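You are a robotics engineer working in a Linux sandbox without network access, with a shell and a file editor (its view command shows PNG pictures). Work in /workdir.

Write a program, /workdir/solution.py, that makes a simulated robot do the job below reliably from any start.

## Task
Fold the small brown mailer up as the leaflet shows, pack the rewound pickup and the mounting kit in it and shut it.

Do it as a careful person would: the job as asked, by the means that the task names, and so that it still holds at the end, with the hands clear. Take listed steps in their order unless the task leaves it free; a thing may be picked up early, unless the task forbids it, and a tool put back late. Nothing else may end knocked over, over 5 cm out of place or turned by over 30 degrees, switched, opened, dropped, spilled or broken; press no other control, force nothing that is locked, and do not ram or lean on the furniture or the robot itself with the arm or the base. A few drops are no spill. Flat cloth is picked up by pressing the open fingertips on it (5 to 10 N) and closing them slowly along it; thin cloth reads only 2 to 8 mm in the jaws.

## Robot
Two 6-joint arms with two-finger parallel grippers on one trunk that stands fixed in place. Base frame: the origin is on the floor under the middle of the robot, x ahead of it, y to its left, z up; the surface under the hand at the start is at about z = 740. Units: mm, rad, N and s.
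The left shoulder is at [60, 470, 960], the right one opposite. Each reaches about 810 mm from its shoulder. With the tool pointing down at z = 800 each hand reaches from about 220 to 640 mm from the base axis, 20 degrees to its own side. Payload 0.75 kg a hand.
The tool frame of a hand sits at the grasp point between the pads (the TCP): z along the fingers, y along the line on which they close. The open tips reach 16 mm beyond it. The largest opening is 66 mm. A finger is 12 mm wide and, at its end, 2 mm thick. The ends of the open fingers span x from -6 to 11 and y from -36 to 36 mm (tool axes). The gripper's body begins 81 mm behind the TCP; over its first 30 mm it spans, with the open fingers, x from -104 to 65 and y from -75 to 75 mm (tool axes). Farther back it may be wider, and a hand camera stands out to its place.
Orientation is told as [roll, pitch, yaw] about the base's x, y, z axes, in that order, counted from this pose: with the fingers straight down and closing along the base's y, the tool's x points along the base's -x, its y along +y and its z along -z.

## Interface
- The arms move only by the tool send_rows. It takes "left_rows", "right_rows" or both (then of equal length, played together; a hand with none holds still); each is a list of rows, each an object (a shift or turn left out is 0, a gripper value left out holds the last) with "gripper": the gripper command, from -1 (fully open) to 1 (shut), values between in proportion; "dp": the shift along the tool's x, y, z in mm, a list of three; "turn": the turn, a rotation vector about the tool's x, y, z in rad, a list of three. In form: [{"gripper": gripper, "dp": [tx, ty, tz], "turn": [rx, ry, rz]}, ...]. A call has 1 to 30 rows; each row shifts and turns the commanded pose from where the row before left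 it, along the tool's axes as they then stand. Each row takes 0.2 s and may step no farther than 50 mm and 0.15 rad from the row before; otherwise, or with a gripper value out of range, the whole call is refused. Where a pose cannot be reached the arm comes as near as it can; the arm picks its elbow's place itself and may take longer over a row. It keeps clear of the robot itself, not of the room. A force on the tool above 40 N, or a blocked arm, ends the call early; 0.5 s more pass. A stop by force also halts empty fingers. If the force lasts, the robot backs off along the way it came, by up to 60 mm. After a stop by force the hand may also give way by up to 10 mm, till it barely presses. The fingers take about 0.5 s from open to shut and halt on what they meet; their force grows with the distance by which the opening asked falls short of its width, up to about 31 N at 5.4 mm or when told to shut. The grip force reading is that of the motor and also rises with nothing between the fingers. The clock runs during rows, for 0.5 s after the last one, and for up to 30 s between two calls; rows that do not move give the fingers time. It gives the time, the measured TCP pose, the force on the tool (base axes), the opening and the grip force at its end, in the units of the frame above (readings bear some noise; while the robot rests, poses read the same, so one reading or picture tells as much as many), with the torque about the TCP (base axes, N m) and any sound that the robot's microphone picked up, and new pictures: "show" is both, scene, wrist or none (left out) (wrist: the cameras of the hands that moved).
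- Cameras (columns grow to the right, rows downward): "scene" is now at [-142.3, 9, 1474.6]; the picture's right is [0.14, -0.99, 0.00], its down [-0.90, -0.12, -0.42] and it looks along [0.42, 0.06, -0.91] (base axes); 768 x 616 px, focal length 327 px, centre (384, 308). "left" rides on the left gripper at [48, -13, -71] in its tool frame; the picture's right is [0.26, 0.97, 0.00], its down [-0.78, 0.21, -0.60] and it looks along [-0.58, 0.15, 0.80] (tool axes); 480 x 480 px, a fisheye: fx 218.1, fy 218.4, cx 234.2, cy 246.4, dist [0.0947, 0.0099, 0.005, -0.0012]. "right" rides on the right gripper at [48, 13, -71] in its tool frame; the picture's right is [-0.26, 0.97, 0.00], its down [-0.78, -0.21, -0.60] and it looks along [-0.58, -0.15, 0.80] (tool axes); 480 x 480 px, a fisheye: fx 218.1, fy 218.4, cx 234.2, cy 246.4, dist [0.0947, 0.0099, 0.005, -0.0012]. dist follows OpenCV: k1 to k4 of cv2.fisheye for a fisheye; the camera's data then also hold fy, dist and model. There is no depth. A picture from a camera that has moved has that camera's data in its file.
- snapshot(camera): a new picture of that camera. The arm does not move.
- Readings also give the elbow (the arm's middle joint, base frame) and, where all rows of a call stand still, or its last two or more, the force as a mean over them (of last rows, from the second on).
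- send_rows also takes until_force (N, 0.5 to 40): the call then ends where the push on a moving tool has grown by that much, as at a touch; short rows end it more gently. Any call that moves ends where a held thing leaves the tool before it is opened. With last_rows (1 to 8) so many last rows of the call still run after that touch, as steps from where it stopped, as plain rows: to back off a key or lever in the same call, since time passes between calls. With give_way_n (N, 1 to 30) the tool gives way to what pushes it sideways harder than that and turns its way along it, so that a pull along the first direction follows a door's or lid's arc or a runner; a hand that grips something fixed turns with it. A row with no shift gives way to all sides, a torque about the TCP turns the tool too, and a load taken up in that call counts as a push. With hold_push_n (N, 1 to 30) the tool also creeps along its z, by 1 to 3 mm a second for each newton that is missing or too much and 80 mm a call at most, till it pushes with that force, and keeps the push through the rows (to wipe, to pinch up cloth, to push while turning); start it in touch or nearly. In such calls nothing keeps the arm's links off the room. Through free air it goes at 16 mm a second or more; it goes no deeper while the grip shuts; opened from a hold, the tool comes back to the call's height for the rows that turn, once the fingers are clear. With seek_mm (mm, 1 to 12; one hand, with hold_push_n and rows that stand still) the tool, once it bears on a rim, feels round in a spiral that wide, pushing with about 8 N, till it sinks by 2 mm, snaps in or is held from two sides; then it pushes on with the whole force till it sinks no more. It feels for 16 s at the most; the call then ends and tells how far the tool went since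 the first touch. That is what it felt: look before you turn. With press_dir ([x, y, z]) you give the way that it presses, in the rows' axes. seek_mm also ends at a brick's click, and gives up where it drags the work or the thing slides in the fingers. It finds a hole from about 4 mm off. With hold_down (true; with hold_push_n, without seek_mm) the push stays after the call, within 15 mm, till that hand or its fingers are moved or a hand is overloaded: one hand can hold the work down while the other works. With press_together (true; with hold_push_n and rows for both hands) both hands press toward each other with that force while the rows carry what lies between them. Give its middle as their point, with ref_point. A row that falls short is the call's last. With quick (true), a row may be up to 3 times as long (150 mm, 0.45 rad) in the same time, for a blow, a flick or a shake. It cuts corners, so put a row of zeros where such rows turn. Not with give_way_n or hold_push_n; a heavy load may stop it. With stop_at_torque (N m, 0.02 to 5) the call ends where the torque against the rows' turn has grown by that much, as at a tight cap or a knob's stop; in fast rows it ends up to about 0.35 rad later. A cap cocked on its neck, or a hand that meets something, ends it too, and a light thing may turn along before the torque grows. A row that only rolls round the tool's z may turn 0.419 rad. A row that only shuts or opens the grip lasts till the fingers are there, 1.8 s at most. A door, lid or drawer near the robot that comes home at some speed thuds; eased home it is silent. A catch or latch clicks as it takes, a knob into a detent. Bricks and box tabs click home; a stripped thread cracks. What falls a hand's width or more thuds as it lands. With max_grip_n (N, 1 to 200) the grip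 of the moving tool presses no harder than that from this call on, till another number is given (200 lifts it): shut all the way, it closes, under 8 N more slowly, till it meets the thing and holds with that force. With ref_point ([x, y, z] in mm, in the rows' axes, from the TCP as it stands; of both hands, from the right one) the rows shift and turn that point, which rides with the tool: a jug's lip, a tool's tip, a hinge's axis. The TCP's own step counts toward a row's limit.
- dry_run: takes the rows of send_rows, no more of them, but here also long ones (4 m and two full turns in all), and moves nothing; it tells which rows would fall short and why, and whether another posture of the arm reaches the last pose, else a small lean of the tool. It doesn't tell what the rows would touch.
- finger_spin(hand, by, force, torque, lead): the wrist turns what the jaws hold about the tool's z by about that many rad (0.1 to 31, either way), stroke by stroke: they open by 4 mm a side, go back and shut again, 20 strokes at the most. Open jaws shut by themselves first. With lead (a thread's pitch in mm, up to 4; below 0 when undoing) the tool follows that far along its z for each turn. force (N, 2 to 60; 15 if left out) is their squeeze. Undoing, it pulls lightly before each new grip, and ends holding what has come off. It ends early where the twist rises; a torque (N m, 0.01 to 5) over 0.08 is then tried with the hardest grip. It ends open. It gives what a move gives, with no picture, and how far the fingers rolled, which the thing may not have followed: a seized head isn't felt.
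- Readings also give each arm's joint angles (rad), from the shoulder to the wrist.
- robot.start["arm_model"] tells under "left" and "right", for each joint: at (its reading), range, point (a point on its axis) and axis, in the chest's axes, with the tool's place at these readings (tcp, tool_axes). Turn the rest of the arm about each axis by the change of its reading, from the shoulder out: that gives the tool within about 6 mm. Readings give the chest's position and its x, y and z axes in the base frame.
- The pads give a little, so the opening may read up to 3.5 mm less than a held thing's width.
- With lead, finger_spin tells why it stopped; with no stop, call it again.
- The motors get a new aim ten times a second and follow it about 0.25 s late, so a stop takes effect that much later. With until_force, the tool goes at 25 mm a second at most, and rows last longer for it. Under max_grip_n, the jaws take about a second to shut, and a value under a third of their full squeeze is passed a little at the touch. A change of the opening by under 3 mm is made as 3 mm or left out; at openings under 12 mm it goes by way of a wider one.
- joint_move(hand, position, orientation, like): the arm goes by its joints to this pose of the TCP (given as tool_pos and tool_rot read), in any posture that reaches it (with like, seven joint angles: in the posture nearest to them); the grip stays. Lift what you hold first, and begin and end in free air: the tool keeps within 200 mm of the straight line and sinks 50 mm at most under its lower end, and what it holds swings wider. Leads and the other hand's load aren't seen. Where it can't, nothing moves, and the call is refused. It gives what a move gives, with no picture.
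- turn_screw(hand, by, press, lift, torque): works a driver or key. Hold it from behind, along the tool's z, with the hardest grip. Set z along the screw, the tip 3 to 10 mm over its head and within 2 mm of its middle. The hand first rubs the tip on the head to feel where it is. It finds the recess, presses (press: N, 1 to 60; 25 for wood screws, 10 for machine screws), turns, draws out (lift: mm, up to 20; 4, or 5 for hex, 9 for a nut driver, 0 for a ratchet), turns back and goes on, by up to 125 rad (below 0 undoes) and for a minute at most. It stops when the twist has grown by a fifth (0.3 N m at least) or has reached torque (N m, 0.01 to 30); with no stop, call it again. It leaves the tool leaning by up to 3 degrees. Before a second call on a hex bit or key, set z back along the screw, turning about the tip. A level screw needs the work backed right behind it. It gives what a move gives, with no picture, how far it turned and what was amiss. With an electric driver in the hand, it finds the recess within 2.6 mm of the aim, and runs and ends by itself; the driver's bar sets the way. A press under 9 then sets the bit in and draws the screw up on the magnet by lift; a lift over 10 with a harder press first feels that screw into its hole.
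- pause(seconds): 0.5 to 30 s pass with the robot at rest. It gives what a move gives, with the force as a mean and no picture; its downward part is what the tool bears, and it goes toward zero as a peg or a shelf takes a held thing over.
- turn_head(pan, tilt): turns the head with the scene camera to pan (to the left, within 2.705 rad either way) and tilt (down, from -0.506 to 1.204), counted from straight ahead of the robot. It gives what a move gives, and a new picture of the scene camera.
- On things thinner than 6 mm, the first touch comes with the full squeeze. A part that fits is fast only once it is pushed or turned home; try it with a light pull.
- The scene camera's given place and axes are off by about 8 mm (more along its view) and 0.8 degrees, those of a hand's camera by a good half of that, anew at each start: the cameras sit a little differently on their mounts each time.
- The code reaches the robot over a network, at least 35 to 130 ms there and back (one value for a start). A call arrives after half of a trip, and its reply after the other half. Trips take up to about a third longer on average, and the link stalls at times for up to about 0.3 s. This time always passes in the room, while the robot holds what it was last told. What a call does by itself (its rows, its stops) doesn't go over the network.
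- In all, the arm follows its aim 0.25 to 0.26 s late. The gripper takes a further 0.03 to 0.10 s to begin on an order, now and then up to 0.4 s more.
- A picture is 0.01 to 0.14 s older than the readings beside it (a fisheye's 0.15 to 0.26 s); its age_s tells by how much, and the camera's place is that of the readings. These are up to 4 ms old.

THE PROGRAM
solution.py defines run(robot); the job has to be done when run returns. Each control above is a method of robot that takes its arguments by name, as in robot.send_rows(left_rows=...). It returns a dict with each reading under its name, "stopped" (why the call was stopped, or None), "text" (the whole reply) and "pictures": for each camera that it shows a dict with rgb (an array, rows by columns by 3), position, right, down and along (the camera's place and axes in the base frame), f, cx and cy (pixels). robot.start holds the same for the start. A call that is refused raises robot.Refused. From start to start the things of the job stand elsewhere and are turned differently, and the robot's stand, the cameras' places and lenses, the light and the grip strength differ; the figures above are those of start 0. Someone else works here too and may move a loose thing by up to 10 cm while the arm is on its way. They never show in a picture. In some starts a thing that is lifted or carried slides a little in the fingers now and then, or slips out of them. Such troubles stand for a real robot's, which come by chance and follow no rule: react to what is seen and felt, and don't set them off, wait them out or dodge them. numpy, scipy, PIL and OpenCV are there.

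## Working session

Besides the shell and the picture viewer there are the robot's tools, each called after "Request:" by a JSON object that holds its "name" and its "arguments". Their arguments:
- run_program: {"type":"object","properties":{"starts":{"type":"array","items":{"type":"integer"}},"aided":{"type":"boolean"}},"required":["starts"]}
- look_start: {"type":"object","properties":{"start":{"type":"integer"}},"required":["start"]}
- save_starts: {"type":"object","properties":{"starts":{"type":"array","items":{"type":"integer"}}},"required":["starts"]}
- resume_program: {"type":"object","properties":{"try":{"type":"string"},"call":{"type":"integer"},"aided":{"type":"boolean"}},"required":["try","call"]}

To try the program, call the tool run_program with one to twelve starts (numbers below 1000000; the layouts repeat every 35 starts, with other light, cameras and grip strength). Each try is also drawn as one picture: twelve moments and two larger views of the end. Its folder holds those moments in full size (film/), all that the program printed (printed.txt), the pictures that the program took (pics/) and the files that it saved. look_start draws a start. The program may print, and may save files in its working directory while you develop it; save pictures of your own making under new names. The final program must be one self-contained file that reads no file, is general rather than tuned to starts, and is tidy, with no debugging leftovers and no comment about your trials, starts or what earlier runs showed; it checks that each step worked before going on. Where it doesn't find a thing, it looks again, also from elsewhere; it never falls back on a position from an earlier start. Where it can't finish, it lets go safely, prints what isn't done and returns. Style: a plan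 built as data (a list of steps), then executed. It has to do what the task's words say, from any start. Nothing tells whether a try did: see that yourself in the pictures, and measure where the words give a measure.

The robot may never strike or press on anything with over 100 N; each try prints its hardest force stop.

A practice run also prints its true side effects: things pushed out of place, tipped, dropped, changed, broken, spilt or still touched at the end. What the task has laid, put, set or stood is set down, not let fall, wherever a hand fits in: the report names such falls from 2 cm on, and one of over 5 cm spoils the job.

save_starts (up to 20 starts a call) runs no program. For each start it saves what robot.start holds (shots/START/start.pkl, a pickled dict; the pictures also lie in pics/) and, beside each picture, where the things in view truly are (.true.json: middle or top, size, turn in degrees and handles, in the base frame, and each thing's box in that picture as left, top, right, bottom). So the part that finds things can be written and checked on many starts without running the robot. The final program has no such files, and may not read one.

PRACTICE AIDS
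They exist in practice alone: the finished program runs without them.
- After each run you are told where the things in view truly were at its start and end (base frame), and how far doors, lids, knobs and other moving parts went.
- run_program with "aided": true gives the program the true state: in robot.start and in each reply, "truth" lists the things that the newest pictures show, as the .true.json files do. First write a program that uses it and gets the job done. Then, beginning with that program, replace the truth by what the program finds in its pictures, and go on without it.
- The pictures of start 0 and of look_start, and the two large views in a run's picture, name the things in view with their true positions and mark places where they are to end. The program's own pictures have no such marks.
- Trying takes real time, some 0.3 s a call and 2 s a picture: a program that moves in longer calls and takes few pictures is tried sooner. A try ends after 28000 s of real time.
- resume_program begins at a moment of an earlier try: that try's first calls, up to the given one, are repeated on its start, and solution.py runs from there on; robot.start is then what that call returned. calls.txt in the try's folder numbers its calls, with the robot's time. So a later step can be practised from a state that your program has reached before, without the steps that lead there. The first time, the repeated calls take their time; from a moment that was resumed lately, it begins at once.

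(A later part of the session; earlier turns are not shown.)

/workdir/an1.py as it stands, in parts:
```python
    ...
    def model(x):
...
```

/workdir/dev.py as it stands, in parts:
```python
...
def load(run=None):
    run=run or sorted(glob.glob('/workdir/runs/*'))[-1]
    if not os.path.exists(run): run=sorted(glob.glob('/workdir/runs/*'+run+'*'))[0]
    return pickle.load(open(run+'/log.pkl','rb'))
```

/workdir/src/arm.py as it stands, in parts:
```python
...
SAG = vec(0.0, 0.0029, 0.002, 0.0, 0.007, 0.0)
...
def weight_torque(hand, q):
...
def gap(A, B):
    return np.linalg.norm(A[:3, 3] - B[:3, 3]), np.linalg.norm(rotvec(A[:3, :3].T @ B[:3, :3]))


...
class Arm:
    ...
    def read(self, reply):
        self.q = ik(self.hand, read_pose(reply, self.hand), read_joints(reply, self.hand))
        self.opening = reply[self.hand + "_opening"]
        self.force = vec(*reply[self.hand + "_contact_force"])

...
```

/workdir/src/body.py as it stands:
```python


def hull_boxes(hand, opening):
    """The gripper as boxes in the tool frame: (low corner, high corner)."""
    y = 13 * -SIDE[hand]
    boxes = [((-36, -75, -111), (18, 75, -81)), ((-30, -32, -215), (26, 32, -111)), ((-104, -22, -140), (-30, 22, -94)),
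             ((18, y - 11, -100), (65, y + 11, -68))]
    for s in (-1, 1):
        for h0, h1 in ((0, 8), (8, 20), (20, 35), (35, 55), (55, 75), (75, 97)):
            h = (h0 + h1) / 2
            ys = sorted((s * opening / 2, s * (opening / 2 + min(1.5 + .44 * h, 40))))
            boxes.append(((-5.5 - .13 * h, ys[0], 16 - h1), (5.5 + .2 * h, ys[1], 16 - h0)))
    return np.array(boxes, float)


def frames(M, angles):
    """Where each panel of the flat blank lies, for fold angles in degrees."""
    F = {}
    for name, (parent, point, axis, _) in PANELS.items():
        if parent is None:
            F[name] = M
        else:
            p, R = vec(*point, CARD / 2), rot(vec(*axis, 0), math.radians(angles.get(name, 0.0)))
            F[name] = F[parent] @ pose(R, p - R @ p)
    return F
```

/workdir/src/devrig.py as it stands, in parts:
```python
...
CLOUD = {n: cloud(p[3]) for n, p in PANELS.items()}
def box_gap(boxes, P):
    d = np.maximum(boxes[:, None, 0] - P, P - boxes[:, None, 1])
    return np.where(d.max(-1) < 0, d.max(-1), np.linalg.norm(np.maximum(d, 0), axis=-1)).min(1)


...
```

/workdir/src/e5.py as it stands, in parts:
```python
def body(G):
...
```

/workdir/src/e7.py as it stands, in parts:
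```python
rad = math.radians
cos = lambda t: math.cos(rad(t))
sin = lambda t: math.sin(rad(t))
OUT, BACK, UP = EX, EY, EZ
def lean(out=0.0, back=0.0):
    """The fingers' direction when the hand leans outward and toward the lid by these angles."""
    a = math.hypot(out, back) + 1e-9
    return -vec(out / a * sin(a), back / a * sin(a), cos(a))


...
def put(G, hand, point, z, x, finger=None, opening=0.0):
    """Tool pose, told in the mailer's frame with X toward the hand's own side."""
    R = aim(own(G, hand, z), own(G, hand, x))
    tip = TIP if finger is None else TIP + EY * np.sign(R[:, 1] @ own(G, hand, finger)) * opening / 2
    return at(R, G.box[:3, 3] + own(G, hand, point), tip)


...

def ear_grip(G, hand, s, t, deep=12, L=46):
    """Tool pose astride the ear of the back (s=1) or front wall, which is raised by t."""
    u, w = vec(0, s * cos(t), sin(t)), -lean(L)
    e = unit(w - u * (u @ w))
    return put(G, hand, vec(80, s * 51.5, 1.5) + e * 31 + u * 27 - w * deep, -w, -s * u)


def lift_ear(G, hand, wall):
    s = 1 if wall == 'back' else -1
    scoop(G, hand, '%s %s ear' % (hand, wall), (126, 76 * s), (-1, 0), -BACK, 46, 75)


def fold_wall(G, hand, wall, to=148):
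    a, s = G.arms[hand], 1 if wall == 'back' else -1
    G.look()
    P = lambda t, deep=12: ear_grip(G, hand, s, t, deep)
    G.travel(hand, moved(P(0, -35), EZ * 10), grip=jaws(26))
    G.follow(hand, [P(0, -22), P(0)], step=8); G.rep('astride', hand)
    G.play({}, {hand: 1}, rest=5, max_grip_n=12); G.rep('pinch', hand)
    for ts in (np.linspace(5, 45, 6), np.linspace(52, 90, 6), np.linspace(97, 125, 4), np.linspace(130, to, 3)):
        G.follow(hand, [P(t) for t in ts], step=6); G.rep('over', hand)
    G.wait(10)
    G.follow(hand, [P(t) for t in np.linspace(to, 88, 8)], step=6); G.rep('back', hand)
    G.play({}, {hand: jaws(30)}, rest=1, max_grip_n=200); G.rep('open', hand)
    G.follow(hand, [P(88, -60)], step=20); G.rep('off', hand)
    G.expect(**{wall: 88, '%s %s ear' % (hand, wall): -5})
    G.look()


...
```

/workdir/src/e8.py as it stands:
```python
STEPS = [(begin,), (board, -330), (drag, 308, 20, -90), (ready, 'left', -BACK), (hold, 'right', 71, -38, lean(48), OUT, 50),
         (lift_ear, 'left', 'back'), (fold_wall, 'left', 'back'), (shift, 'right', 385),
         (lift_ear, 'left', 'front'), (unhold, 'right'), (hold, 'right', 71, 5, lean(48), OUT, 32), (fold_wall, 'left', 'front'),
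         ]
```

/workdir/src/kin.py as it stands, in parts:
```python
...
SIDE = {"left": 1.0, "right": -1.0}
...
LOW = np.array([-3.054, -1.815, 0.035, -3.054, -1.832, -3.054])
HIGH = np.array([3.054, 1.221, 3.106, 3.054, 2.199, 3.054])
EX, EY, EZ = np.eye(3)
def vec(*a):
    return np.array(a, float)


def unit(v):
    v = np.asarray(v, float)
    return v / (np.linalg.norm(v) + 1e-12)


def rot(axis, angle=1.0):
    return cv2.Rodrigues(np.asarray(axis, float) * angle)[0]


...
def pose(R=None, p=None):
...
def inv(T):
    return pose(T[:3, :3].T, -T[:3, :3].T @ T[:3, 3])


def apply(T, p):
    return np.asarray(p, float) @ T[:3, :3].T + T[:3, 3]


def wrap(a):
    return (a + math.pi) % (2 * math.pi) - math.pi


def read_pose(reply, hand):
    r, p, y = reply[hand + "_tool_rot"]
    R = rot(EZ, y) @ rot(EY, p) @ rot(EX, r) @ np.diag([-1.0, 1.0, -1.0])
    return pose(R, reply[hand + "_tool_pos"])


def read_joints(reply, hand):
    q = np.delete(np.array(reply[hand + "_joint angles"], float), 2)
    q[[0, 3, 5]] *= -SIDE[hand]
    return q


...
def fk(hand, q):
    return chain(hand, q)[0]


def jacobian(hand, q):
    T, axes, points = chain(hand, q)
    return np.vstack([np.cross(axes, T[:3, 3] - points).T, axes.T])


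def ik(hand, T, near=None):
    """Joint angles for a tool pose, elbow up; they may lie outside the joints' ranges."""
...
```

```bash
cd /workdir; cat > feas.py <<'E'
"""design aid: feasibility maps over the lean of the hand"""
import os, pickle, types, sys
src = ''.join(open('/workdir/src/' + f).read() for f in 'kin.py cam.py model.py body.py arm.py devrig.py e7.py'.split())
STATE = None
exec(src)
start = pickle.load(open('/workdir/shots/7/start.pkl', 'rb'))
def station(x, y, yaw=-90):
    return types.SimpleNamespace(box=pose(rot(EZ, rad(yaw)), (x, y, 740)))
def why(hand, T, opening, F=None, other=None, skip=(), near=6):
    """'' if free, else a letter: T table, P plate, H hand, R reach, 3/5 joints, W wrist, c card(body) f card(finger)"""
    B = hull_boxes(hand, opening)
    K = apply(T, np.array([list(itertools.product(*zip(*b))) for b in B[:4]]))
    if K[..., 2].min() < 750: return 'T'
    if np.maximum(K[..., 0] - 170, K[..., 2] - 833).min() < 26: return 'P'
    q = ik(hand, T)
    if gap(fk(hand, q), T)[0] > 1 or q[2] < .55: return 'R'
    if q[4] < .3: return 'W'
    for j in range(6):
        if q[j] < LOW[j] + .15 or q[j] > HIGH[j] - .15: return str(j)
    if other:
        O = np.vstack([np.array(list(itertools.product(*[np.linspace(l, h, 5) for l, h in zip(*b)]))) for b in hull_boxes(other[0], other[2])])
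        if box_gap(B, apply(inv(T) @ other[1], O)).min() < 24: return 'H'
    r = ''
    for n, C in (CLOUD.items() if F else ()):
        g = box_gap(B, apply(inv(T) @ F[n], C))
        if g[:4].min() < near: return 'c'
        if n not in skip and g[4:].min() < 1: r = 'f'
    return r
def table(fs, outs=range(0, 66, 5), backs=range(-40, 41, 8)):
    """fs: list of (label, f(out, back) -> letter)"""
    print('    ' + ' '.join(str(l).ljust(len(backs)) for l, _ in fs))
    for o in outs:
        print('%3d ' % o + ' '.join(''.join(f(o, b) or '.' for b in backs) for _, f in fs))
E
cat > /tmp/f1.py <<'E'
exec(open('/workdir/feas.py').read())
G = station(308, 20)
def f(t, sg, s=1):
    def g(o, b):
        u, w = vec(0, s * cos(t), sin(t)), -lean(o, b)
        e = unit(w - u * (u @ w))
        phi = math.degrees(math.asin(e @ vec(0, -s * sin(t), cos(t))))
        T = put(G, 'left', vec(80, s * 51.5, 1.5) + e * 31 + u * 27 - w * 12, -w, sg * u)
        wall = 'back' if s > 0 else 'front'
        return why('left', T, 4, frames(G.box, {wall: t, 'left %s ear' % wall: phi}), skip=('left %s ear' % wall,))
    return (t, g)
for sg in (-1, 1):
    table([f(t, sg) for t in (0, 30, 60, 90, 110, 130, 148)], range(30, 66, 4))
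E
python3 /tmp/f1.py
```

```text
    0           30          60          90          110         130         148        
 30 .3WW....... ..WW......c 55WW...cccc 55WWccc.... .cWWc...... ccWW....... PPWW555....
 34 .3WW....... .3WW....... 53WW....cc. 533Wccc.... T33W....... c3.W5...... PP.W5555555
 38 33........T 33........T .3......... 535........ T3.5....... P3..555.... TP...555555
 42 T3.......TT 33........T 33......... 335........ T3.55...... T3...5555.. TP....55555
 46 TT......TTT 3........TT 33........T T35.......T TT.55.....T T3...555555 TT.....5555
 50 TTT....TTTT 3........TT 3.........T TT5......TT TTT555....T TT....5555T TT......55T
 54 TTTTTTTTTTT TT.....TTTT T........TT TTT5....TTT TTTT555..TT TTT...555TT TTTT.....5T
 58 TTTTTTTTTTT TTTT.TTTTTT T.......TTT TTTT...TTTT TTTTTTTTTTT TTTT...5TTT TTTTTT..TTT
 62 TTTTTTTTTTT TTTTTTTTTTT TTT....TTTT TTTTTTTTTTT TTTTTTTTTTT TTTTTTTTTTT TTTTTTTTTTT
    0           30          60          90          110         130         148        
 30 .3WW5555555 ..WW.....cc PPWW.cccccT PPWWccc.... TcWW....... ccWW....... ..WW.......
 34 .3WW..55555 .3WW....ccc PPWW.cccccT T33Wcc....T T33W....... T3.W....... .3.W.......
 38 T3.......55 33.......cT T3...cccc.T T3cccc....T TTcc......T T3......... T3.........
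 42 TT........T T3.......cT T3....cccTT TT.ccc...TT TTcc.....TT TT........T T3........T
 46 TTT......TT T........TT TT....cccTT TTTccc..TTT TTTc.....TT TT.......TT TT........T
 50 TTTT....TTT TT......TTT TTT....cTTT TTTTcc.TTTT TTTT...TTTT TTT......TT TTT......TT
 54 TTTTTTTTTTT TTTT..TTTTT TTTTTTTTTTT TTTTTTTTTTT TTTTTTTTTTT TTTT...TTTT TTTTT...TTT
 58 TTTTTTTTTTT TTTTTTTTTTT TTTTTTTTTTT TTTTTTTTTTT TTTTTTTTTTT TTTTTTTTTTT TTTTTTTTTTT
 62 TTTTTTTTTTT TTTTTTTTTTT TTTTTTTTTTT TTTTTTTTTTT TTTTTTTTTTT TTTTTTTTTTT TTTTTTTTTTT
```

```bash
cd /workdir; cat > /tmp/f1.py <<'E'
exec(open('/workdir/feas.py').read())
G = station(308, 20)
for L, e0, r0, dp in ((46,31,27,12),(48,35,23,10),(48,36,20,9)):
  out=[]
  for t in (0,30,45,60,70,80,90,100,110,130,148):
        s=1
        u, w = vec(0, s * cos(t), sin(t)), -lean(L)
        e = unit(w - u * (u @ w))
        phi = math.degrees(math.asin(e @ vec(0, -s * sin(t), cos(t))))
        T = put(G, 'left', vec(80, s * 51.5, 1.5) + e * e0 + u * r0 - w * dp, -w, u)
        B=hull_boxes('left',4); F=frames(G.box,{'back':t})
        g=box_gap(B,apply(inv(T)@F['left wing'],CLOUD['left wing']))
        K = apply(T, np.array([list(itertools.product(*zip(*b))) for b in B[:4]]))
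        out.append('%d:%.0f/%.0f/T%.0f'%(t,g[3],g[:3].min(),K[...,2].min()-740))
  print(L,e0,r0,dp,*out)
E
python3 /tmp/f1.py
```

```text
46 31 27 12 0:75/104/T28 30:45/79/T32 45:29/66/T33 60:13/53/T31 70:5/46/T24 80:0/41/T21 90:2/40/T22 100:8/41/T21 110:15/46/T24 130:33/61/T34 148:51/78/T32
48 35 23 10 0:81/110/T27 30:51/86/T28 45:35/73/T29 60:21/61/T24 70:13/54/T17 80:8/50/T13 90:7/48/T14 100:12/50/T13 110:19/54/T17 130:38/69/T29 148:56/85/T28
48 36 20 9 0:83/113/T29 30:53/89/T28 45:37/76/T28 60:23/63/T23 70:15/56/T15 80:10/52/T11 90:8/50/T12 100:13/52/T11 110:20/56/T15 130:39/71/T28 148:58/87/T28
```

```bash
cd /workdir; python3 - <<'E'
s=open('src/e7.py').read()
s=s.replace("deep=12, L=46)","deep=11, L=47)").replace("e * 31 + u * 27 - w * deep, -w, -s * u)","e * 35 + u * 24 - w * deep, -w, u)")
s=s.replace("(-1, 0), -BACK, 46, 75)","(-1, 0), s * BACK, 46, 75)").replace("P = lambda t, deep=12:","P = lambda t, deep=11:")
open('src/e7.py','w').write(s)
s=open('src/e8.py').read()
s=s.replace("(ready, 'left', -BACK)","(ready, 'left', BACK)").replace("(lift_ear, 'left', 'back')","(ready, 'left', BACK), (lift_ear, 'left', 'back')").replace("(lift_ear, 'left', 'front')","(ready, 'left', -BACK), (lift_ear, 'left', 'front')")
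open('src/e8.py','w').write(s)
E
./mk -r 021 23 kin.py cam.py model.py body.py arm.py devrig.py e7.py e8.py; ./dry 6 7 | grep -v board
```

```text
      down l q [-0.79  0.72  1.54 -0.04  0.9   2.35] tip [-98.  76.   0.]
      lifted l q [-0.84  0.7   1.4  -0.03  1.05  2.29] tip [-66.  76.  41.]
      let go l q [-0.83  0.64  1.4  -0.03  1.12  2.29] tip [-70.  76.  73.]
      astride l q [-0.53  0.66  1.94 -1.47  0.74 -2.43] tip [-98.  76.  18.]
      pinch l q [-0.53  0.66  1.94 -1.47  0.74 -2.43] tip [-98.  76.  18.]
      over l q [-0.55  0.6   2.03 -1.52  0.73 -1.74] tip [-101.   55.   25.]
      over l q [-0.54  0.61  2.05 -1.55  0.74 -0.75] tip [-107.   52.   18.]
      over l q [-0.55  0.6   2.04 -1.54  0.73 -0.02] tip [-103.   51.   23.]
      over l q [-0.57  0.59  2.07 -1.57  0.72  0.37] tip [-99.  43.  25.]
      back l q [-0.54  0.61  2.05 -1.55  0.74 -0.8 ] tip [-107.   51.   18.]
      open l q [-0.54  0.61  2.05 -1.55  0.74 -0.8 ] tip [-107.   51.   18.]
      off l q [-0.41  0.43  2.16 -1.36  0.81 -0.91] tip [-159.   51.   66.]
-- 8 shift   shift:775 r:rbe/-4 0 r:rw/d405 0
-- 12 hold   hold:698 r:rbe/-4 0 r:rw/rail 0
```

```bash
cd /workdir; sed -i "s/(-1, 0), s \* BACK, 46, 75)/(-1, 0), -BACK, 46, 75)/" src/e7.py
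cat > src/e8.py <<'E'
STEPS = [(begin,), (board, -330), (drag, 308, 20, -90), (ready, 'left', -BACK), (hold, 'right', 71, -38, lean(48), OUT, 50),
         (lift_ear, 'left', 'back'), (fold_wall, 'left', 'back'), (shift, 'right', 385), (ready, 'left', -BACK),
         (lift_ear, 'left', 'front'), (unhold, 'right'), (hold, 'right', 71, 0, lean(50), OUT, 28), (fold_wall, 'left', 'front'),
         ]


E
./mk -r 021 23 kin.py cam.py model.py body.py arm.py devrig.py e7.py e8.py; ./dry | grep -v board
```

```text
-- 7 shift   shift:775 r:rbe/-4 0 r:rw/d405 0
-- 11 hold   hold:698 r:rw/rail 0
```

Request:
{"name": "resume_program", "arguments": {"try": "021_start7", "call": 23, "aided": true}}

```text
start 7: the program ran to its end; ended at 101 s after 65 calls; force stops 0; side effects: parcel goods was pushed out of place; pickup mailer is still touched; pickup mailer front is still touched; pickup mailer right front ear is still touched; picture: runs/031_start7/film.png
truly, at the start (base frame, mm): small brown mailer middle [302.0, 68.0, 741.0], turned -88.0 degrees; rewound pickup middle [410.0, -174.0, 756.0], turned 130.0 degrees; small brown mailer inside top [306.0, 68.0, 743.0], turned -88.0 degrees; mounting kit middle [347.0, -226.0, 756.0], turned 130.0 degrees; small brown mailer back wall middle [383.0, 71.0, 741.0], turned to -0.0 degrees (shut 90.0, open 0.0); small brown mailer left back ear middle [378.0, 173.0, 741.0], turned to 0.0 degrees (shut 90.0, open 0.0); small brown mailer left outer wall middle [298.0, 181.0, 741.0], turned to -0.0 degrees (shut 90.0, open 0.0); small brown mailer front wall middle [222.0, 65.0, 741.0], turned to 0.0 degrees (shut 90.0, open 0.0); small brown mailer left wall top middle [297.0, 214.0, 741.0],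 turned to -0.0 degrees (shut 90.0, open 0.0); small brown mailer left front ear middle [219.0, 168.0, 741.0], turned to -0.0 degrees (shut 90.0, open 0.0); small brown mailer lid middle [463.0, 74.0, 741.0], turned to -0.0 degrees (shut 90.0, open 0.0); small brown mailer right back ear middle [385.0, -31.0, 741.0], turned to 0.0 degrees (shut 90.0, open 0.0); small brown mailer left lid wing middle [459.0, 167.0, 741.0], turned to 0.0 degrees (shut 90.0, open 0.0); small brown mailer left inner wall middle [296.0, 246.0, 741.0], turned to -0.0 degrees (shut 90.0, open 0.0); small brown mailer right outer wall middle [306.0, -45.0, 741.0], turned to -0.0 degrees (shut 90.0, open 0.0); small brown mailer right front ear middle [226.0, -37.0, 741.0], turned to -0.0 degrees (shut 90.0, open 0.0)
truly, at the end (base frame, mm): small brown mailer middle [311.0, 11.0, 742.0], turned -98.0 degrees; small brown mailer inside top [315.0, 11.0, 743.0], turned -98.0 degrees; mounting kit middle [346.0, -354.0, 756.0], turned 126.0 degrees; small brown mailer left back ear middle [403.0, 102.0, 748.0], turned to 15.6 degrees (shut 90.0, open 0.0); small brown mailer right outer wall middle [296.0, -101.0, 742.0], turned to 0.1 degrees (shut 90.0, open 0.0); small brown mailer right front ear middle [219.0, -80.0, 741.0], turned to 0.0 degrees (shut 90.0, open 0.0); small brown mailer right wall top middle [292.0, -133.0, 742.0], turned to -0.0 degrees (shut 90.0, open 0.0); small brown mailer left outer wall middle [326.0, 123.0, 742.0], turned to -0.0 degrees (shut 90.0, open 0.0); small brown mailer left wall top middle [330.0, 156.0, 742.0], turned to 0.0 degrees (shut 90.0, open 0.0); small brown mailer front wall middle [231.0, 22.0, 742.0], turned to 0.0 degrees (shut 90.0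, open 0.0); small brown mailer right inner wall middle [287.0, -165.0, 742.0], turned to -0.0 degrees (shut 90.0, open 0.0); small brown mailer left lid wing middle [482.0, 83.0, 742.0], turned to 0.0 degrees (shut 90.0, open 0.0); small brown mailer left inner wall middle [334.0, 188.0, 742.0], turned to 0.0 degrees (shut 90.0, open 0.0); small brown mailer right back ear middle [376.0, -101.0, 742.0], turned to 0.1 degrees (shut 90.0, open 0.0); small brown mailer back wall middle [391.0, 1.0, 742.0], turned to -0.0 degrees (shut 90.0, open 0.0); small brown mailer lid middle [470.0, -10.0, 742.0], turned to 0.0 degrees (shut 90.0, open 0.0)
truly, parts that move: small brown mailer back wall turns from 90 (shut) to 0 (open) degrees: -0 at the start, -0 to -0 on the way, -0 at the end; small brown mailer left back ear turns from 90 (shut) to 0 (open) degrees: 0 at the start, 0 to 35.8 on the way, 15.6 at the end; small brown mailer left outer wall turns from 90 (shut) to 0 (open) degrees: -0 at the start, -0 to -0 on the way, -0 at the end; small brown mailer front wall turns from 90 (shut) to 0 (open) degrees: 0 at the start, 0 to 0 on the way, 0 at the end; small brown mailer left wall top turns from 90 (shut) to 0 (open) degrees: -0 at the start, -0 to -0 on the way, 0 at the end; small brown mailer left front ear turns from 90 (shut) to 0 (open) degrees: -0 at the start, -0 to -0 on the way, 0 at the end; small brown mailer lid turns from 90 (shut) to 0 (open) degrees: -0 at the start, -0 to -0 on the way, 0 at the end; small brown mailer right back ear turns from 90 (shut) to 0 (open) degrees: 0 at the start, 0 to 0.1 on the way, 0.1 at the end
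```

```bash
cd /workdir; ./o
```

```text
-- 4 hold ['right', 71, -38, v, v, 50] from call 23 t 29.7
   ?? hold:697 r:PLATE 17
   ?? hold:698 r:PLATE 18
 27 hold    r at 71 -37 9 err 3 1 -1 F -14 6 15 op 50/0 |  | 303 24 -90  PLATE18
-- 5 lift_ear ['left', 'back'] from call 27 t 40.9
 31 down    l at -131 75 -1 err -0 -0 -0 F -1 0 1 op 66/0 |  | 302 24 -90  back/-0
      pushed back 5 5 5 5 4 3 3 1 1 1
 43 lifted  l at -94 72 40 err -0 0 0 F -11 -9 1 op 42/0 | lbe=14 | 304 20 -92  
 44 let go  l at -97 72 72 err 0 1 0 F 1 -1 -5 op 42/0 |  | 304 20 -92  
 48 down    l at -131 78 -1 err 0 0 -0 F 5 4 4 op 66/0 |  | 304 20 -91  back/-0
      pushed back 4 4 3 2
 54 lifted  l at -119 74 11 err -2 1 -0 F -0 2 -8 op 42/0 | lbe=31 | 305 18 -93  lbe/+1
 55 let go  l at -139 73 34 err -1 1 0 F -1 -1 -8 op 42/0 | lbe=16 | 305 18 -93  
 59 down    l at -131 76 -1 err 0 -0 -0 F 1 1 2 op 66/0 |  | 305 18 -93  back/-0
      pushed back 4 3 2
 64 lifted  l at -120 75 7 err -3 3 -1 F -2 0 -8 op 42/0 | lbe=27 | 307 16 -94  lbe/+1
 65 let go  l at -140 72 28 err -0 0 -0 F 0 -1 -8 op 42/0 | lbe=16 | 307 16 -94  
 69 down    l at -133 74 -1 err 0 0 -0 F 4 2 3 op 66/0 |  | 307 16 -94  back/-0
      pushed back 3 3 1
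 74 lifted  l at -121 70 6 err -2 0 -2 F -3 -0 -8 op 42/0 | lbe=25 | 309 13 -96  lbe/+1
 75 let go  l at -142 71 28 err -1 2 -0 F 1 -1 -7 op 41/0 | lbe=16 | 309 13 -96  
 79 down    l at -132 76 -2 err 0 -0 -0 F 2 1 3 op 66/0 |  | 309 13 -96  back/-0
      pushed back 4 4 2
 84 lifted  l at -120 73 7 err -3 2 -1 F -3 -1 -8 op 42/1 | lbe=27 | 311 11 -97  lbe/+1
 85 let go  l at -140 73 28 err -1 3 -0 F 4 6 -7 op 41/0 | lbe=16 | 311 11 -98  
FAILED scoop
```

```bash
cd /workdir; sed -i "s/(hold, 'right', 71, -38, lean(48), OUT, 50)/(hold, 'right', 71, -27, lean(47, 3), OUT, 46)/" src/e8.py
./mk -r 021 23 kin.py cam.py model.py body.py arm.py devrig.py e7.py e8.py; ./dry | grep -v board
```

```text
-- 7 shift   shift:775 r:rbe/-4 0 r:rw/rail 0 r:rw/d405 0
-- 10 unhold   unhold:705 r:rw/rail 0
-- 11 hold   hold:698 r:rw/rail 0
```

Request:
{"name": "resume_program", "arguments": {"try": "021_start7", "call": 23, "aided": true}}

```text
start 7: the program ran to its end; ended at 165 s after 76 calls; force stops 0; side effects: parcel goods was pushed out of place; pickup mailer is still touched; picture: runs/032_start7/film.png
truly, at the start (base frame, mm): small brown mailer middle [302.0, 68.0, 741.0], turned -88.0 degrees; rewound pickup middle [410.0, -174.0, 756.0], turned 130.0 degrees; small brown mailer inside top [306.0, 68.0, 743.0], turned -88.0 degrees; mounting kit middle [347.0, -226.0, 756.0], turned 130.0 degrees; small brown mailer back wall middle [383.0, 71.0, 741.0], turned to -0.0 degrees (shut 90.0, open 0.0); small brown mailer left back ear middle [378.0, 173.0, 741.0], turned to 0.0 degrees (shut 90.0, open 0.0); small brown mailer left outer wall middle [298.0, 181.0, 741.0], turned to -0.0 degrees (shut 90.0, open 0.0); small brown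 mailer front wall middle [222.0, 65.0, 741.0], turned to 0.0 degrees (shut 90.0, open 0.0); small brown mailer left wall top middle [297.0, 214.0, 741.0], turned to -0.0 degrees (shut 90.0, open 0.0); small brown mailer left front ear middle [219.0, 168.0, 741.0], turned to -0.0 degrees (shut 90.0, open 0.0); small brown mailer lid middle [463.0, 74.0, 741.0], turned to -0.0 degrees (shut 90.0, open 0.0); small brown mailer right back ear middle [385.0, -31.0, 741.0], turned to 0.0 degrees (shut 90.0, open 0.0); small brown mailer left lid wing middle [459.0, 167.0, 741.0], turned to 0.0 degrees (shut 90.0, open 0.0); small brown mailer left inner wall middle [296.0, 246.0, 741.0], turned to -0.0 degrees (shut 90.0, open 0.0); small brown mailer right outer wall middle [306.0, -45.0, 741.0], turned to -0.0 degrees (shut 90.0, open 0.0); small brown mailer right front ear middle [226.0, -37.0, 741.0], turned to -0.0 degrees (shut 90.0, open 0.0)
truly, at the end (base frame, mm): small brown mailer middle [367.0, 12.0, 742.0], turned -94.0 degrees; rewound pickup middle [412.0, -306.0, 756.0], turned 126.0 degrees; small brown mailer inside top [371.0, 12.0, 743.0], turned -94.0 degrees; mounting kit middle [346.0, -354.0, 756.0], turned 126.0 degrees; small brown mailer right outer wall middle [359.0, -100.0, 742.0], turned to 0.9 degrees (shut 90.0, open 0.0); small brown mailer right back ear middle [425.0, -94.0, 766.0], turned to -1.4 degrees (shut 90.0, open 0.0); small brown mailer right wall top middle [357.0, -133.0, 742.0], turned to -0.0 degrees (shut 90.0, open 0.0); small brown mailer right front ear middle [293.0, -85.0, 766.0], turned to -15.4 degrees (shut 90.0, open 0.0); small brown mailer left front ear middle [312.0, 119.0, 768.0], turned to -0.6 degrees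 (shut 90.0, open 0.0); small brown mailer left inner wall middle [378.0, 190.0, 742.0], turned to -0.0 degrees (shut 90.0, open 0.0); small brown mailer right inner wall middle [355.0, -165.0, 743.0], turned to -0.0 degrees (shut 90.0, open 0.0); small brown mailer left wall top middle [376.0, 158.0, 742.0], turned to -0.0 degrees (shut 90.0, open 0.0); small brown mailer back wall middle [432.0, 8.0, 768.0], turned to 61.3 degrees (shut 90.0, open 0.0); small brown mailer front wall middle [305.0, 16.0, 769.0], turned to 70.4 degrees (shut 90.0, open 0.0); small brown mailer left outer wall middle [374.0, 125.0, 742.0], turned to 0.0 degrees (shut 90.0, open 0.0); small brown mailer right lid wing middle [466.0, -88.0, 836.0], turned to -6.0 degrees (shut 90.0, open 0.0)
truly, parts that move: small brown mailer back wall turns from 90 (shut) to 0 (open) degrees: -0 at the start, -0 to 120 on the way, 61.3 at the end; small brown mailer left back ear turns from 90 (shut) to 0 (open) degrees: 0 at the start, -28.3 to 69.3 on the way, -0.3 at the end; small brown mailer left outer wall turns from 90 (shut) to 0 (open) degrees: -0 at the start, -0 to -0 on the way, 0 at the end; small brown mailer front wall turns from 90 (shut) to 0 (open) degrees: 0 at the start, 0 to 119.9 on the way, 70.4 at the end; small brown mailer left wall top turns from 90 (shut) to 0 (open) degrees: -0 at the start, -0 to -0 on the way, -0 at the end; small brown mailer left front ear turns from 90 (shut) to 0 (open) degrees: -0 at the start, -26.7 to 79.9 on the way, -0.6 at the end; small brown mailer lid turns from 90 (shut) to 0 (open) degrees: -0 at the start, -0.3 to -0 on the way, -0.3 at the end; small brown mailer right back ear turns from 90 (shut) to 0 (open) degrees: 0 at the start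, -5.3 to 0.5 on the way, -1.4 at the end
```

```bash
cd /workdir; ./o
```

```text
-- 4 hold ['right', 71, -27, v, v, 46] from call 23 t 29.7
 27 hold    r at 69 -27 8 err 2 -0 -1 F -14 5 15 op 46/0 |  | 306 22 -92  base/-0
-- 5 lift_ear ['left', 'back'] from call 27 t 40.4
 31 down    l at -132 73 -1 err -0 -0 -0 F -1 -2 2 op 66/0 |  | 306 21 -93  back/-0
      pushed back 6 5 5 4 4 4 3 2 2 4
 43 lifted  l at -97 72 43 err -2 2 3 F -14 -12 7 op 42/1 | lbe=69 | 308 17 -95  lbe/+0
 44 let go  l at -97 71 72 err 1 1 0 F 2 1 -7 op 42/0 | lbe=32 | 308 17 -95  
-- 6 fold_wall ['left', 'back'] from call 45 t 58.0
 48 astride l at -99 75 18 err -1 -1 -0 F -6 -8 6 op 26/0 |  | 308 17 -95  
 49 pinch   l at -97 77 18 err 1 1 1 F -3 -6 6 op 2/13 | lbe=41 | 308 17 -95  lbe/-2
 50 over    l at -99 68 29 err -0 7 5 F 7 13 -8 op 6/15 | back=21 lbe=37 | 306 18 -93 1 lbe/-1
 51 over    l at -107 56 19 err -1 1 1 F -6 -8 8 op 5/9 | back=78 lbe=2 | 306 17 -94  lbe/-2
 52 over    l at -105 57 21 err -2 2 -2 F 3 9 -10 op 5/13 | back=109 lbe=-20 rw=-6 | 306 17 -94  lbe/+1
 53 over    l at -102 56 25 err -4 7 -0 F 4 16 -10 op 8/14 | back=120 lbe=-27 rbe=-5 rw=-23 | 305 18 -93  lbe/+1
 55 back    l at -107 56 18 err -0 -1 -0 F -2 6 0 op 3/12 | back=84 lbe=-3 rbe=-1 rw=-6 | 305 17 -94  lbe/-2
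 56 open    l at -107 56 16 err 0 -1 -2 F 1 6 -4 op 30/0 | back=67 | 305 17 -94  lbe/-2
 57 off     l at -158 56 67 err 0 -2 0 F 6 9 -8 op 30/0 | lbe=-0 | 305 17 -94  
-- 7 shift ['right', 385] from call 58 t 96.4
 61 drag    r at 69 -16 8 err -3 -8 1 F 6 -14 17 op 45/0 | back=61 | 365 21 -92  base/-0
-- 8 ready ['left', v] from call 63 t 101.0
-- 9 lift_ear ['left', 'front'] from call 64 t 104.3
 68 down    l at -131 -78 -2 err 0 -0 -0 F -3 -1 2 op 66/0 |  | 366 20 -93  front/-0
      pushed back 7 6 6 6 5 4 3 3 3 5
 80 lifted  l at -88 -78 45 err 3 -1 6 F -12 -11 12 op 42/0 | lfe=80 | 367 17 -93  lfe/+0
 81 let go  l at -93 -77 72 err 1 -0 0 F -0 -1 -8 op 42/0 | lfe=38 | 367 17 -93  
-- 10 unhold ['right'] from call 82 t 122.0
-- 11 hold ['right', 71, 0, v, v, 28] from call 83 t 123.9
 86 hold    r at 71 0 9 err 1 -0 -1 F -14 10 18 op 28/0 |  | 367 17 -93  base/+0
-- 12 fold_wall ['left', 'front'] from call 86 t 127.8
 89 astride l at -98 -76 17 err -0 -0 -1 F -5 -6 6 op 26/0 |  | 367 17 -93  
 90 pinch   l at -95 -75 19 err 3 1 1 F -1 -2 7 op 2/13 | lfe=42 | 367 17 -93  lfe/+2
 91 over    l at -98 -68 24 err 4 -10 -1 F -6 -12 10 op 8/13 | front=16 | 369 15 -94  lfe/+2
 92 over    l at -106 -55 20 err 2 0 2 F 5 6 1 op 5/10 | front=78 lfe=0 | 368 15 -94  lfe/+2
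 93 over    l at -103 -55 23 err 1 -1 -0 F -1 -1 -9 op 5/14 | front=108 lfe=-21 rfe=-13 | 368 15 -94  lfe/+2
 94 over    l at -101 -53 25 err 1 -4 -0 F -7 -14 10 op 9/13 | front=119 lfe=-27 rfe=-30 | 369 13 -95  lfe/-1
 96 back    l at -106 -52 20 err 4 1 2 F 2 -4 6 op 2/10 | front=86 lfe=-1 rfe=-15 | 367 13 -94  lfe/+2
 97 open    l at -109 -52 17 err 1 1 -1 F -1 -5 4 op 30/0 | front=70 | 367 13 -94  lfe/+2
 98 off     l at -162 -55 66 err 0 -1 0 F 4 8 -8 op 30/0 |  | 367 12 -94  
```

```bash
cd /workdir
cat > /tmp/l.py <<'E'
import pickle,sys,glob,numpy as np
exec(open('/workdir/src/kin.py').read())
L=pickle.load(open(glob.glob('/workdir/runs/032*')[0]+'/log.pkl','rb'))
for d in L:
    if 'cmd' in d and 26<=d['n']<=46:
        t=[t for t in d.get('truth') or [] if t['name']=='small brown mailer']
        print(d['n'], apply(d['now']['right'],[0,0,16]).round(1), (d['cmd']['right'][:3,3]-np.array(d['right_tool_pos'])).round(1), d['right_contact_force'], d['left_contact_force'], t and (t[0]['centre'],t[0]['yaw']))
E
python3 /tmp/l.py
```

```text
26 [276.7 -43.8 749.5] [0.7 3.2 1.1] [-6.0, -7.0, 10.2] [5.3, -5.4, -3.2] ([304.0, 23.0, 741.0], -91.0)
27 [276.5 -45.9 748.2] [ -5.4 -18.2 -24.4] [5.7, 14.1, 14.6] [5.3, -6.1, -4.1] ([306.0, 22.0, 742.0], -92.0)
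29 [276.3 -46.3 748.2] [ -5.2 -17.8 -24.4] [4.5, 14.0, 16.0] [-8.5, 9.8, 2.3] ([306.0, 21.0, 742.0], -93.0)
30 [276.4 -46.7 747.9] [ -5.2 -17.4 -24.1] [4.2, 13.7, 15.8] [0.7, 0.1, 8.3] ([306.0, 21.0, 742.0], -93.0)
31 [276.4 -46.8 748. ] [ -5.2 -17.3 -24.2] [4.6, 11.8, 16.9] [-1.5, 1.5, 2.0] ([306.0, 21.0, 742.0], -93.0)
32 [276.4 -47.2 747.8] [ -5.2 -16.9 -24. ] [4.2, 11.0, 17.6] [2.7, 1.6, 1.8] ([307.0, 19.0, 742.0], -94.0)
33 [276.8 -47.7 747.8] [ -5.6 -16.4 -24. ] [3.5, 6.9, 20.2] [-11.5, 19.4, 8.3] ([308.0, 19.0, 741.0], -94.0)
34 [276.6 -48.1 747.9] [ -5.4 -16.  -24.2] [3.6, 8.2, 20.0] [4.8, -0.8, -7.9] ([308.0, 18.0, 741.0], -94.0)
35 [276.6 -48.2 747.9] [ -5.4 -15.9 -24.2] [3.5, 8.2, 20.2] [2.4, 3.7, -8.4] ([308.0, 18.0, 742.0], -94.0)
36 [276.6 -48.4 747.9] [ -5.4 -15.7 -24.2] [4.1, 8.4, 19.7] [5.9, 0.1, -8.0] ([308.0, 18.0, 742.0], -94.0)
37 [276.6 -48.4 747.9] [ -5.4 -15.7 -24.2] [3.0, 9.1, 20.7] [1.1, 6.0, -7.8] ([308.0, 18.0, 742.0], -95.0)
38 [276.6 -48.5 747.9] [ -5.4 -15.6 -24.2] [2.8, 8.2, 19.6] [-0.2, 5.5, -8.9] ([308.0, 18.0, 742.0], -95.0)
39 [276.6 -48.6 747.9] [ -5.4 -15.5 -24.2] [3.0, 8.0, 19.6] [1.6, 4.0, -7.9] ([308.0, 18.0, 742.0], -95.0)
40 [276.5 -48.6 747.9] [ -5.3 -15.5 -24.2] [3.1, 8.2, 19.5] [1.1, 4.4, -7.2] ([308.0, 18.0, 741.0], -95.0)
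41 [276.5 -48.7 747.9] [ -5.3 -15.4 -24.2] [2.6, 8.3, 19.0] [0.6, 3.1, -6.8] ([308.0, 18.0, 741.0], -95.0)
42 [276.5 -48.8 747.9] [ -5.3 -15.3 -24.2] [2.0, 8.0, 19.8] [-8.5, 13.4, 3.8] ([308.0, 18.0, 741.0], -95.0)
43 [276.5 -48.8 747.9] [ -5.3 -15.3 -24.2] [2.4, 8.1, 19.3] [-11.1, 14.9, 6.9] ([308.0, 17.0, 741.0], -95.0)
44 [276.4 -48.9 747.9] [ -5.2 -15.2 -24.2] [2.8, 7.7, 20.2] [1.0, -1.9, -7.1] ([308.0, 17.0, 741.0], -95.0)
```

```bash
cd /workdir; cat > /tmp/k.py <<'E'
import pickle,sys,glob,numpy as np
exec(''.join(open('/workdir/src/'+f).read() for f in ('kin.py','arm.py')))
for hand in SIDE:
  S,Tq,W=[],[],[]
  for r in ('024','028','029','030','032'):
    L=pickle.load(open(glob.glob('/workdir/runs/%s*'%r)[0]+'/log.pkl','rb'))
    for d in L:
      if 'cmd' in d:
        q=ik(hand,read_pose(d,hand),read_joints(d,hand))
        J=jacobian(hand,q); J[:3]*=1e-3
        S.append(wrap(ik(hand,d['cmd'][hand])-q)); Tq.append(-J.T@np.r_[d[hand+'_contact_force'],d[hand+'_moment']]); W.append(weight_torque(hand,q))
  S,Tq,W=map(np.array,(S,Tq,W))
  for j in range(6):
    A=np.c_[S[:,j],W[:,j],np.ones(len(S))]; m=np.ones(len(S),bool)
    for _ in range(4):
        c=np.linalg.lstsq(A[m],Tq[m,j],rcond=None)[0]; e=A@c-Tq[:,j]; m=np.abs(e)<2.5*e[m].std()
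    print(hand,j,c.round(3),'rms %.3f'%e[m].std(),'range',S[:,j].min().round(3),S[:,j].max().round(3),m.mean().round(2), 'W',W[:,j].min().round(2),W[:,j].max().round(2))
E
python3 /tmp/k.py
```

```text
left 0 [ 1.33432e+02  0.00000e+00 -7.10000e-02] rms 0.561 range -0.098 0.206 0.94 W 0.0 0.0
left 1 [70.382 -0.13   1.678] rms 1.575 range -0.061 0.125 0.98 W 4.82 9.44
left 2 [ 2.925e+02 -2.160e-01  1.974e+00] rms 1.872 range -0.399 0.012 0.97 W 1.76 3.65
left 3 [31.62   0.433 -0.087] rms 0.379 range -0.024 0.294 0.97 W -0.32 0.47
left 4 [ 2.682 -0.041 -0.288] rms 2.031 range -0.092 0.448 1.0 W -0.52 0.05
left 5 [0.288 0.    0.006] rms 0.058 range -0.386 0.031 0.96 W 0.0 0.0
right 0 [ 1.52794e+02  0.00000e+00 -8.20000e-02] rms 0.462 range -0.02 0.006 0.95 W 0.0 0.0
right 1 [2.36077e+02 1.45000e-01 9.92000e-01] rms 0.893 range -0.042 0.058 0.91 W 5.47 7.91
right 2 [299.02   -1.76    5.757] rms 1.581 range -0.019 0.036 0.99 W 1.99 3.11
right 3 [54.889  0.815 -0.283] rms 0.377 range -0.034 0.02 0.93 W -0.29 -0.11
right 4 [98.359  1.191 -0.245] rms 0.443 range -0.04 0.012 0.9 W -0.53 0.09
right 5 [10.068  0.    -0.023] rms 0.091 range -0.034 0.031 0.98 W 0.0 0.0
```

```bash
cd /workdir; cat > /tmp/k.py <<'E'
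import pickle,sys,glob,numpy as np
from scipy.optimize import least_squares
exec(''.join(open('/workdir/src/'+f).read() for f in ('kin.py','arm.py')))
for hand in SIDE:
  S,Tq,W=[],[],[]
  for f in sorted(glob.glob('/workdir/runs/0[123]*/log.pkl')):
    L=pickle.load(open(f,'rb'))
    prev=None
    for d in L:
      if 'cmd' in d:
        q=ik(hand,read_pose(d,hand),read_joints(d,hand))
        J=jacobian(hand,q); J[:3]*=1e-3
        cur=(wrap(ik(hand,d['cmd'][hand])-q),-J.T@np.r_[d[hand+'_contact_force'],d[hand+'_moment']],q)
        if prev is not None and np.abs(cur[2]-prev[2]).max()<.15 and np.abs(cur[0]).max()<.08 and np.abs(prev[0]).max()<.08 and np.abs(cur[0]-prev[0]).max()>.004:
            S.append(cur[0]-prev[0]); Tq.append(cur[1]-prev[1])
        prev=cur
  S,Tq=map(np.array,(S,Tq))
  out=[]
  for j in range(6):
    r=least_squares(lambda k:k*S[:,j]-Tq[:,j],[50.],loss='cauchy',f_scale=.2*Tq[:,j].std())
    out.append('%.0f(%.2f)'%(r.x[0],np.median(np.abs(r.fun))/np.median(np.abs(Tq[:,j]))))
  print(hand,len(S),*out)
E
python3 /tmp/k.py
```

```text
left 788 117(0.73) 73(0.90) 298(0.69) 39(0.91) 36(0.98) 4(0.94)
right 260 126(0.92) 171(0.98) 301(0.80) 5(1.00) 63(1.13) -0(0.97)
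```

```bash
cd /workdir; cat > /tmp/k.py <<'E'
import pickle,sys,glob,numpy as np
exec(''.join(open('/workdir/src/'+f).read() for f in ('kin.py','arm.py')))
np.set_printoptions(suppress=True,linewidth=200)
hand='right'
L=pickle.load(open(glob.glob('/workdir/runs/032*')[0]+'/log.pkl','rb'))
for d in L:
    if 'cmd' in d and d['n'] in (24,25,26,27,31,38,44,54,57,59,60,61,62,70,80,85,86,90,97):
        q=ik(hand,read_pose(d,hand),read_joints(d,hand))
        J=jacobian(hand,q); J[:3]*=1e-3
        s=wrap(ik(hand,d['cmd'][hand])-q)+SAG*weight_torque(hand,q); t=-J.T@np.r_[d[hand+'_contact_force'],d[hand+'_moment']]
        print(d['n'],(s*1e3).round(0),t.round(2),(t/s).round(0),d[hand+'_contact_force'],d[hand+'_moment'])
E
python3 /tmp/k.py
```

```text
24 [  4. -19.  11.  12.  -5. -12.] [ 1.65 -1.65  2.52 -0.65  1.39  0.03] [ 405.   87.  233.  -55. -281.   -2.] [8.4, 7.4, -8.0] [-0.03, -0.01, 0.03]
25 [  1. -19.   7.  -1.  -3.  -2.] [ 1.63 -2.34  2.27 -0.61  1.17  0.03] [2754.  123.  308. 1065. -359.  -19.] [8.7, 7.3, -10.0] [0.22, 0.12, 0.17]
26 [ 0. 25. -5. -2.  6.  1.] [-0.87  2.8  -1.4   0.52 -0.83  0.13] [-4633.   112.   260.  -278.  -144.   104.] [-6.0, -7.0, 10.2] [-0.28, -0.23, -0.05]
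27 [ -8.  55.  27. -10. -32.   6.] [-1.04  9.89  9.71 -1.61 -3.35  0.13] [125. 180. 362. 167. 106.  23.] [5.7, 14.1, 14.6] [0.54, 0.07, 0.25]
31 [ -9.  57.  24.  -8. -28.   7.] [-1.02 10.48  9.28 -1.38 -3.34  0.29] [120. 184. 379. 180. 121.  44.] [4.6, 11.8, 16.9] [0.43, -0.11, 0.29]
38 [ -7.  60.  19. -11. -26.  -6.] [-0.67 10.83  8.22 -1.43 -3.27  0.07] [100. 181. 431. 125. 127. -12.] [2.8, 8.2, 19.6] [0.33, -0.1, -0.01]
44 [ -6.  60.  18.  -9. -27.  -6.] [-0.66 10.89  8.07 -1.37 -3.33  0.04] [114. 181. 446. 154. 122.  -8.] [2.8, 7.7, 20.2] [0.28, 0.03, 0.09]
54 [-10.  64.  14.  -4. -24.   6.] [-1.62 11.26  6.5  -0.78 -3.83  0.19] [169. 177. 482. 204. 159.  30.] [-1.2, 3.6, 23.6] [0.3, 0.07, 0.34]
57 [ -8.  64.  13.  -7. -25.  -5.] [-1.54 10.63  5.89 -0.9  -3.51  0.01] [194. 167. 457. 134. 143.  -2.] [-2.0, 3.2, 22.7] [0.17, 0.01, 0.02]
60 [ -3.  16.   8.  -3. -12.  -9.] [-0.04  2.19  2.71 -0.61 -1.   -0.16] [ 15. 138. 330. 180.  84.  18.] [2.5, 4.4, 2.5] [0.37, 0.32, 0.09]
61 [-20.  41.  -7.  -8.  -7.   1.] [-3.91  5.46 -1.29  0.31 -3.04  0.03] [200. 134. 196. -39. 410.  45.] [-14.1, -5.9, 16.7] [-0.05, -0.19, -0.15]
62 [ -6.  53.  30. -26. -30.  -6.] [-0.31 11.36 10.09 -2.61 -2.05 -0.27] [ 53. 213. 339. 100.  68.  43.] [8.5, 12.4, 17.4] [0.49, 0.56, 0.17]
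70 [ -4.  58.  21. -26. -24.  -4.] [ 0.27 12.39  8.27 -2.   -2.08 -0.13] [-67. 213. 387.  77.  86.  36.] [4.3, 4.9, 22.9] [0.11, 0.24, 0.05]
80 [ -3.  60.  19. -22. -24.  -8.] [-0.36 12.1   8.7  -1.94 -2.06  0.07] [140. 201. 452.  88.  87.  -8.] [4.6, 7.1, 21.3] [0.17, 0.06, 0.15]
85 [ 1. 25. -9. -2.  1. -1.] [-0.45  2.7  -1.46  0.45 -0.92  0.04] [-331.  108.  171. -186. -697.  -66.] [-6.9, -7.2, 9.5] [-0.25, -0.13, -0.11]
86 [ -6.  57.  26. -29. -39.   2.] [-0.18 12.44 11.26 -2.57 -3.11 -0.07] [ 30. 220. 428.  89.  80. -38.] [10.5, 13.4, 18.2] [0.57, 0.27, 0.27]
90 [-10.  61.  22. -27. -32.  -5.] [-2.16 11.42  8.67 -1.97 -3.63 -0.17] [211. 187. 397.  73. 113.  37.] [3.1, 10.9, 19.1] [0.51, 0.24, 0.06]
97 [ -2.  64.  18. -26. -25.  -8.] [-0.81 11.62  7.59 -1.82 -3.08 -0.14] [483. 181. 414.  71. 123.  18.] [1.9, 5.7, 21.1] [0.33, -0.01, -0.2]
```

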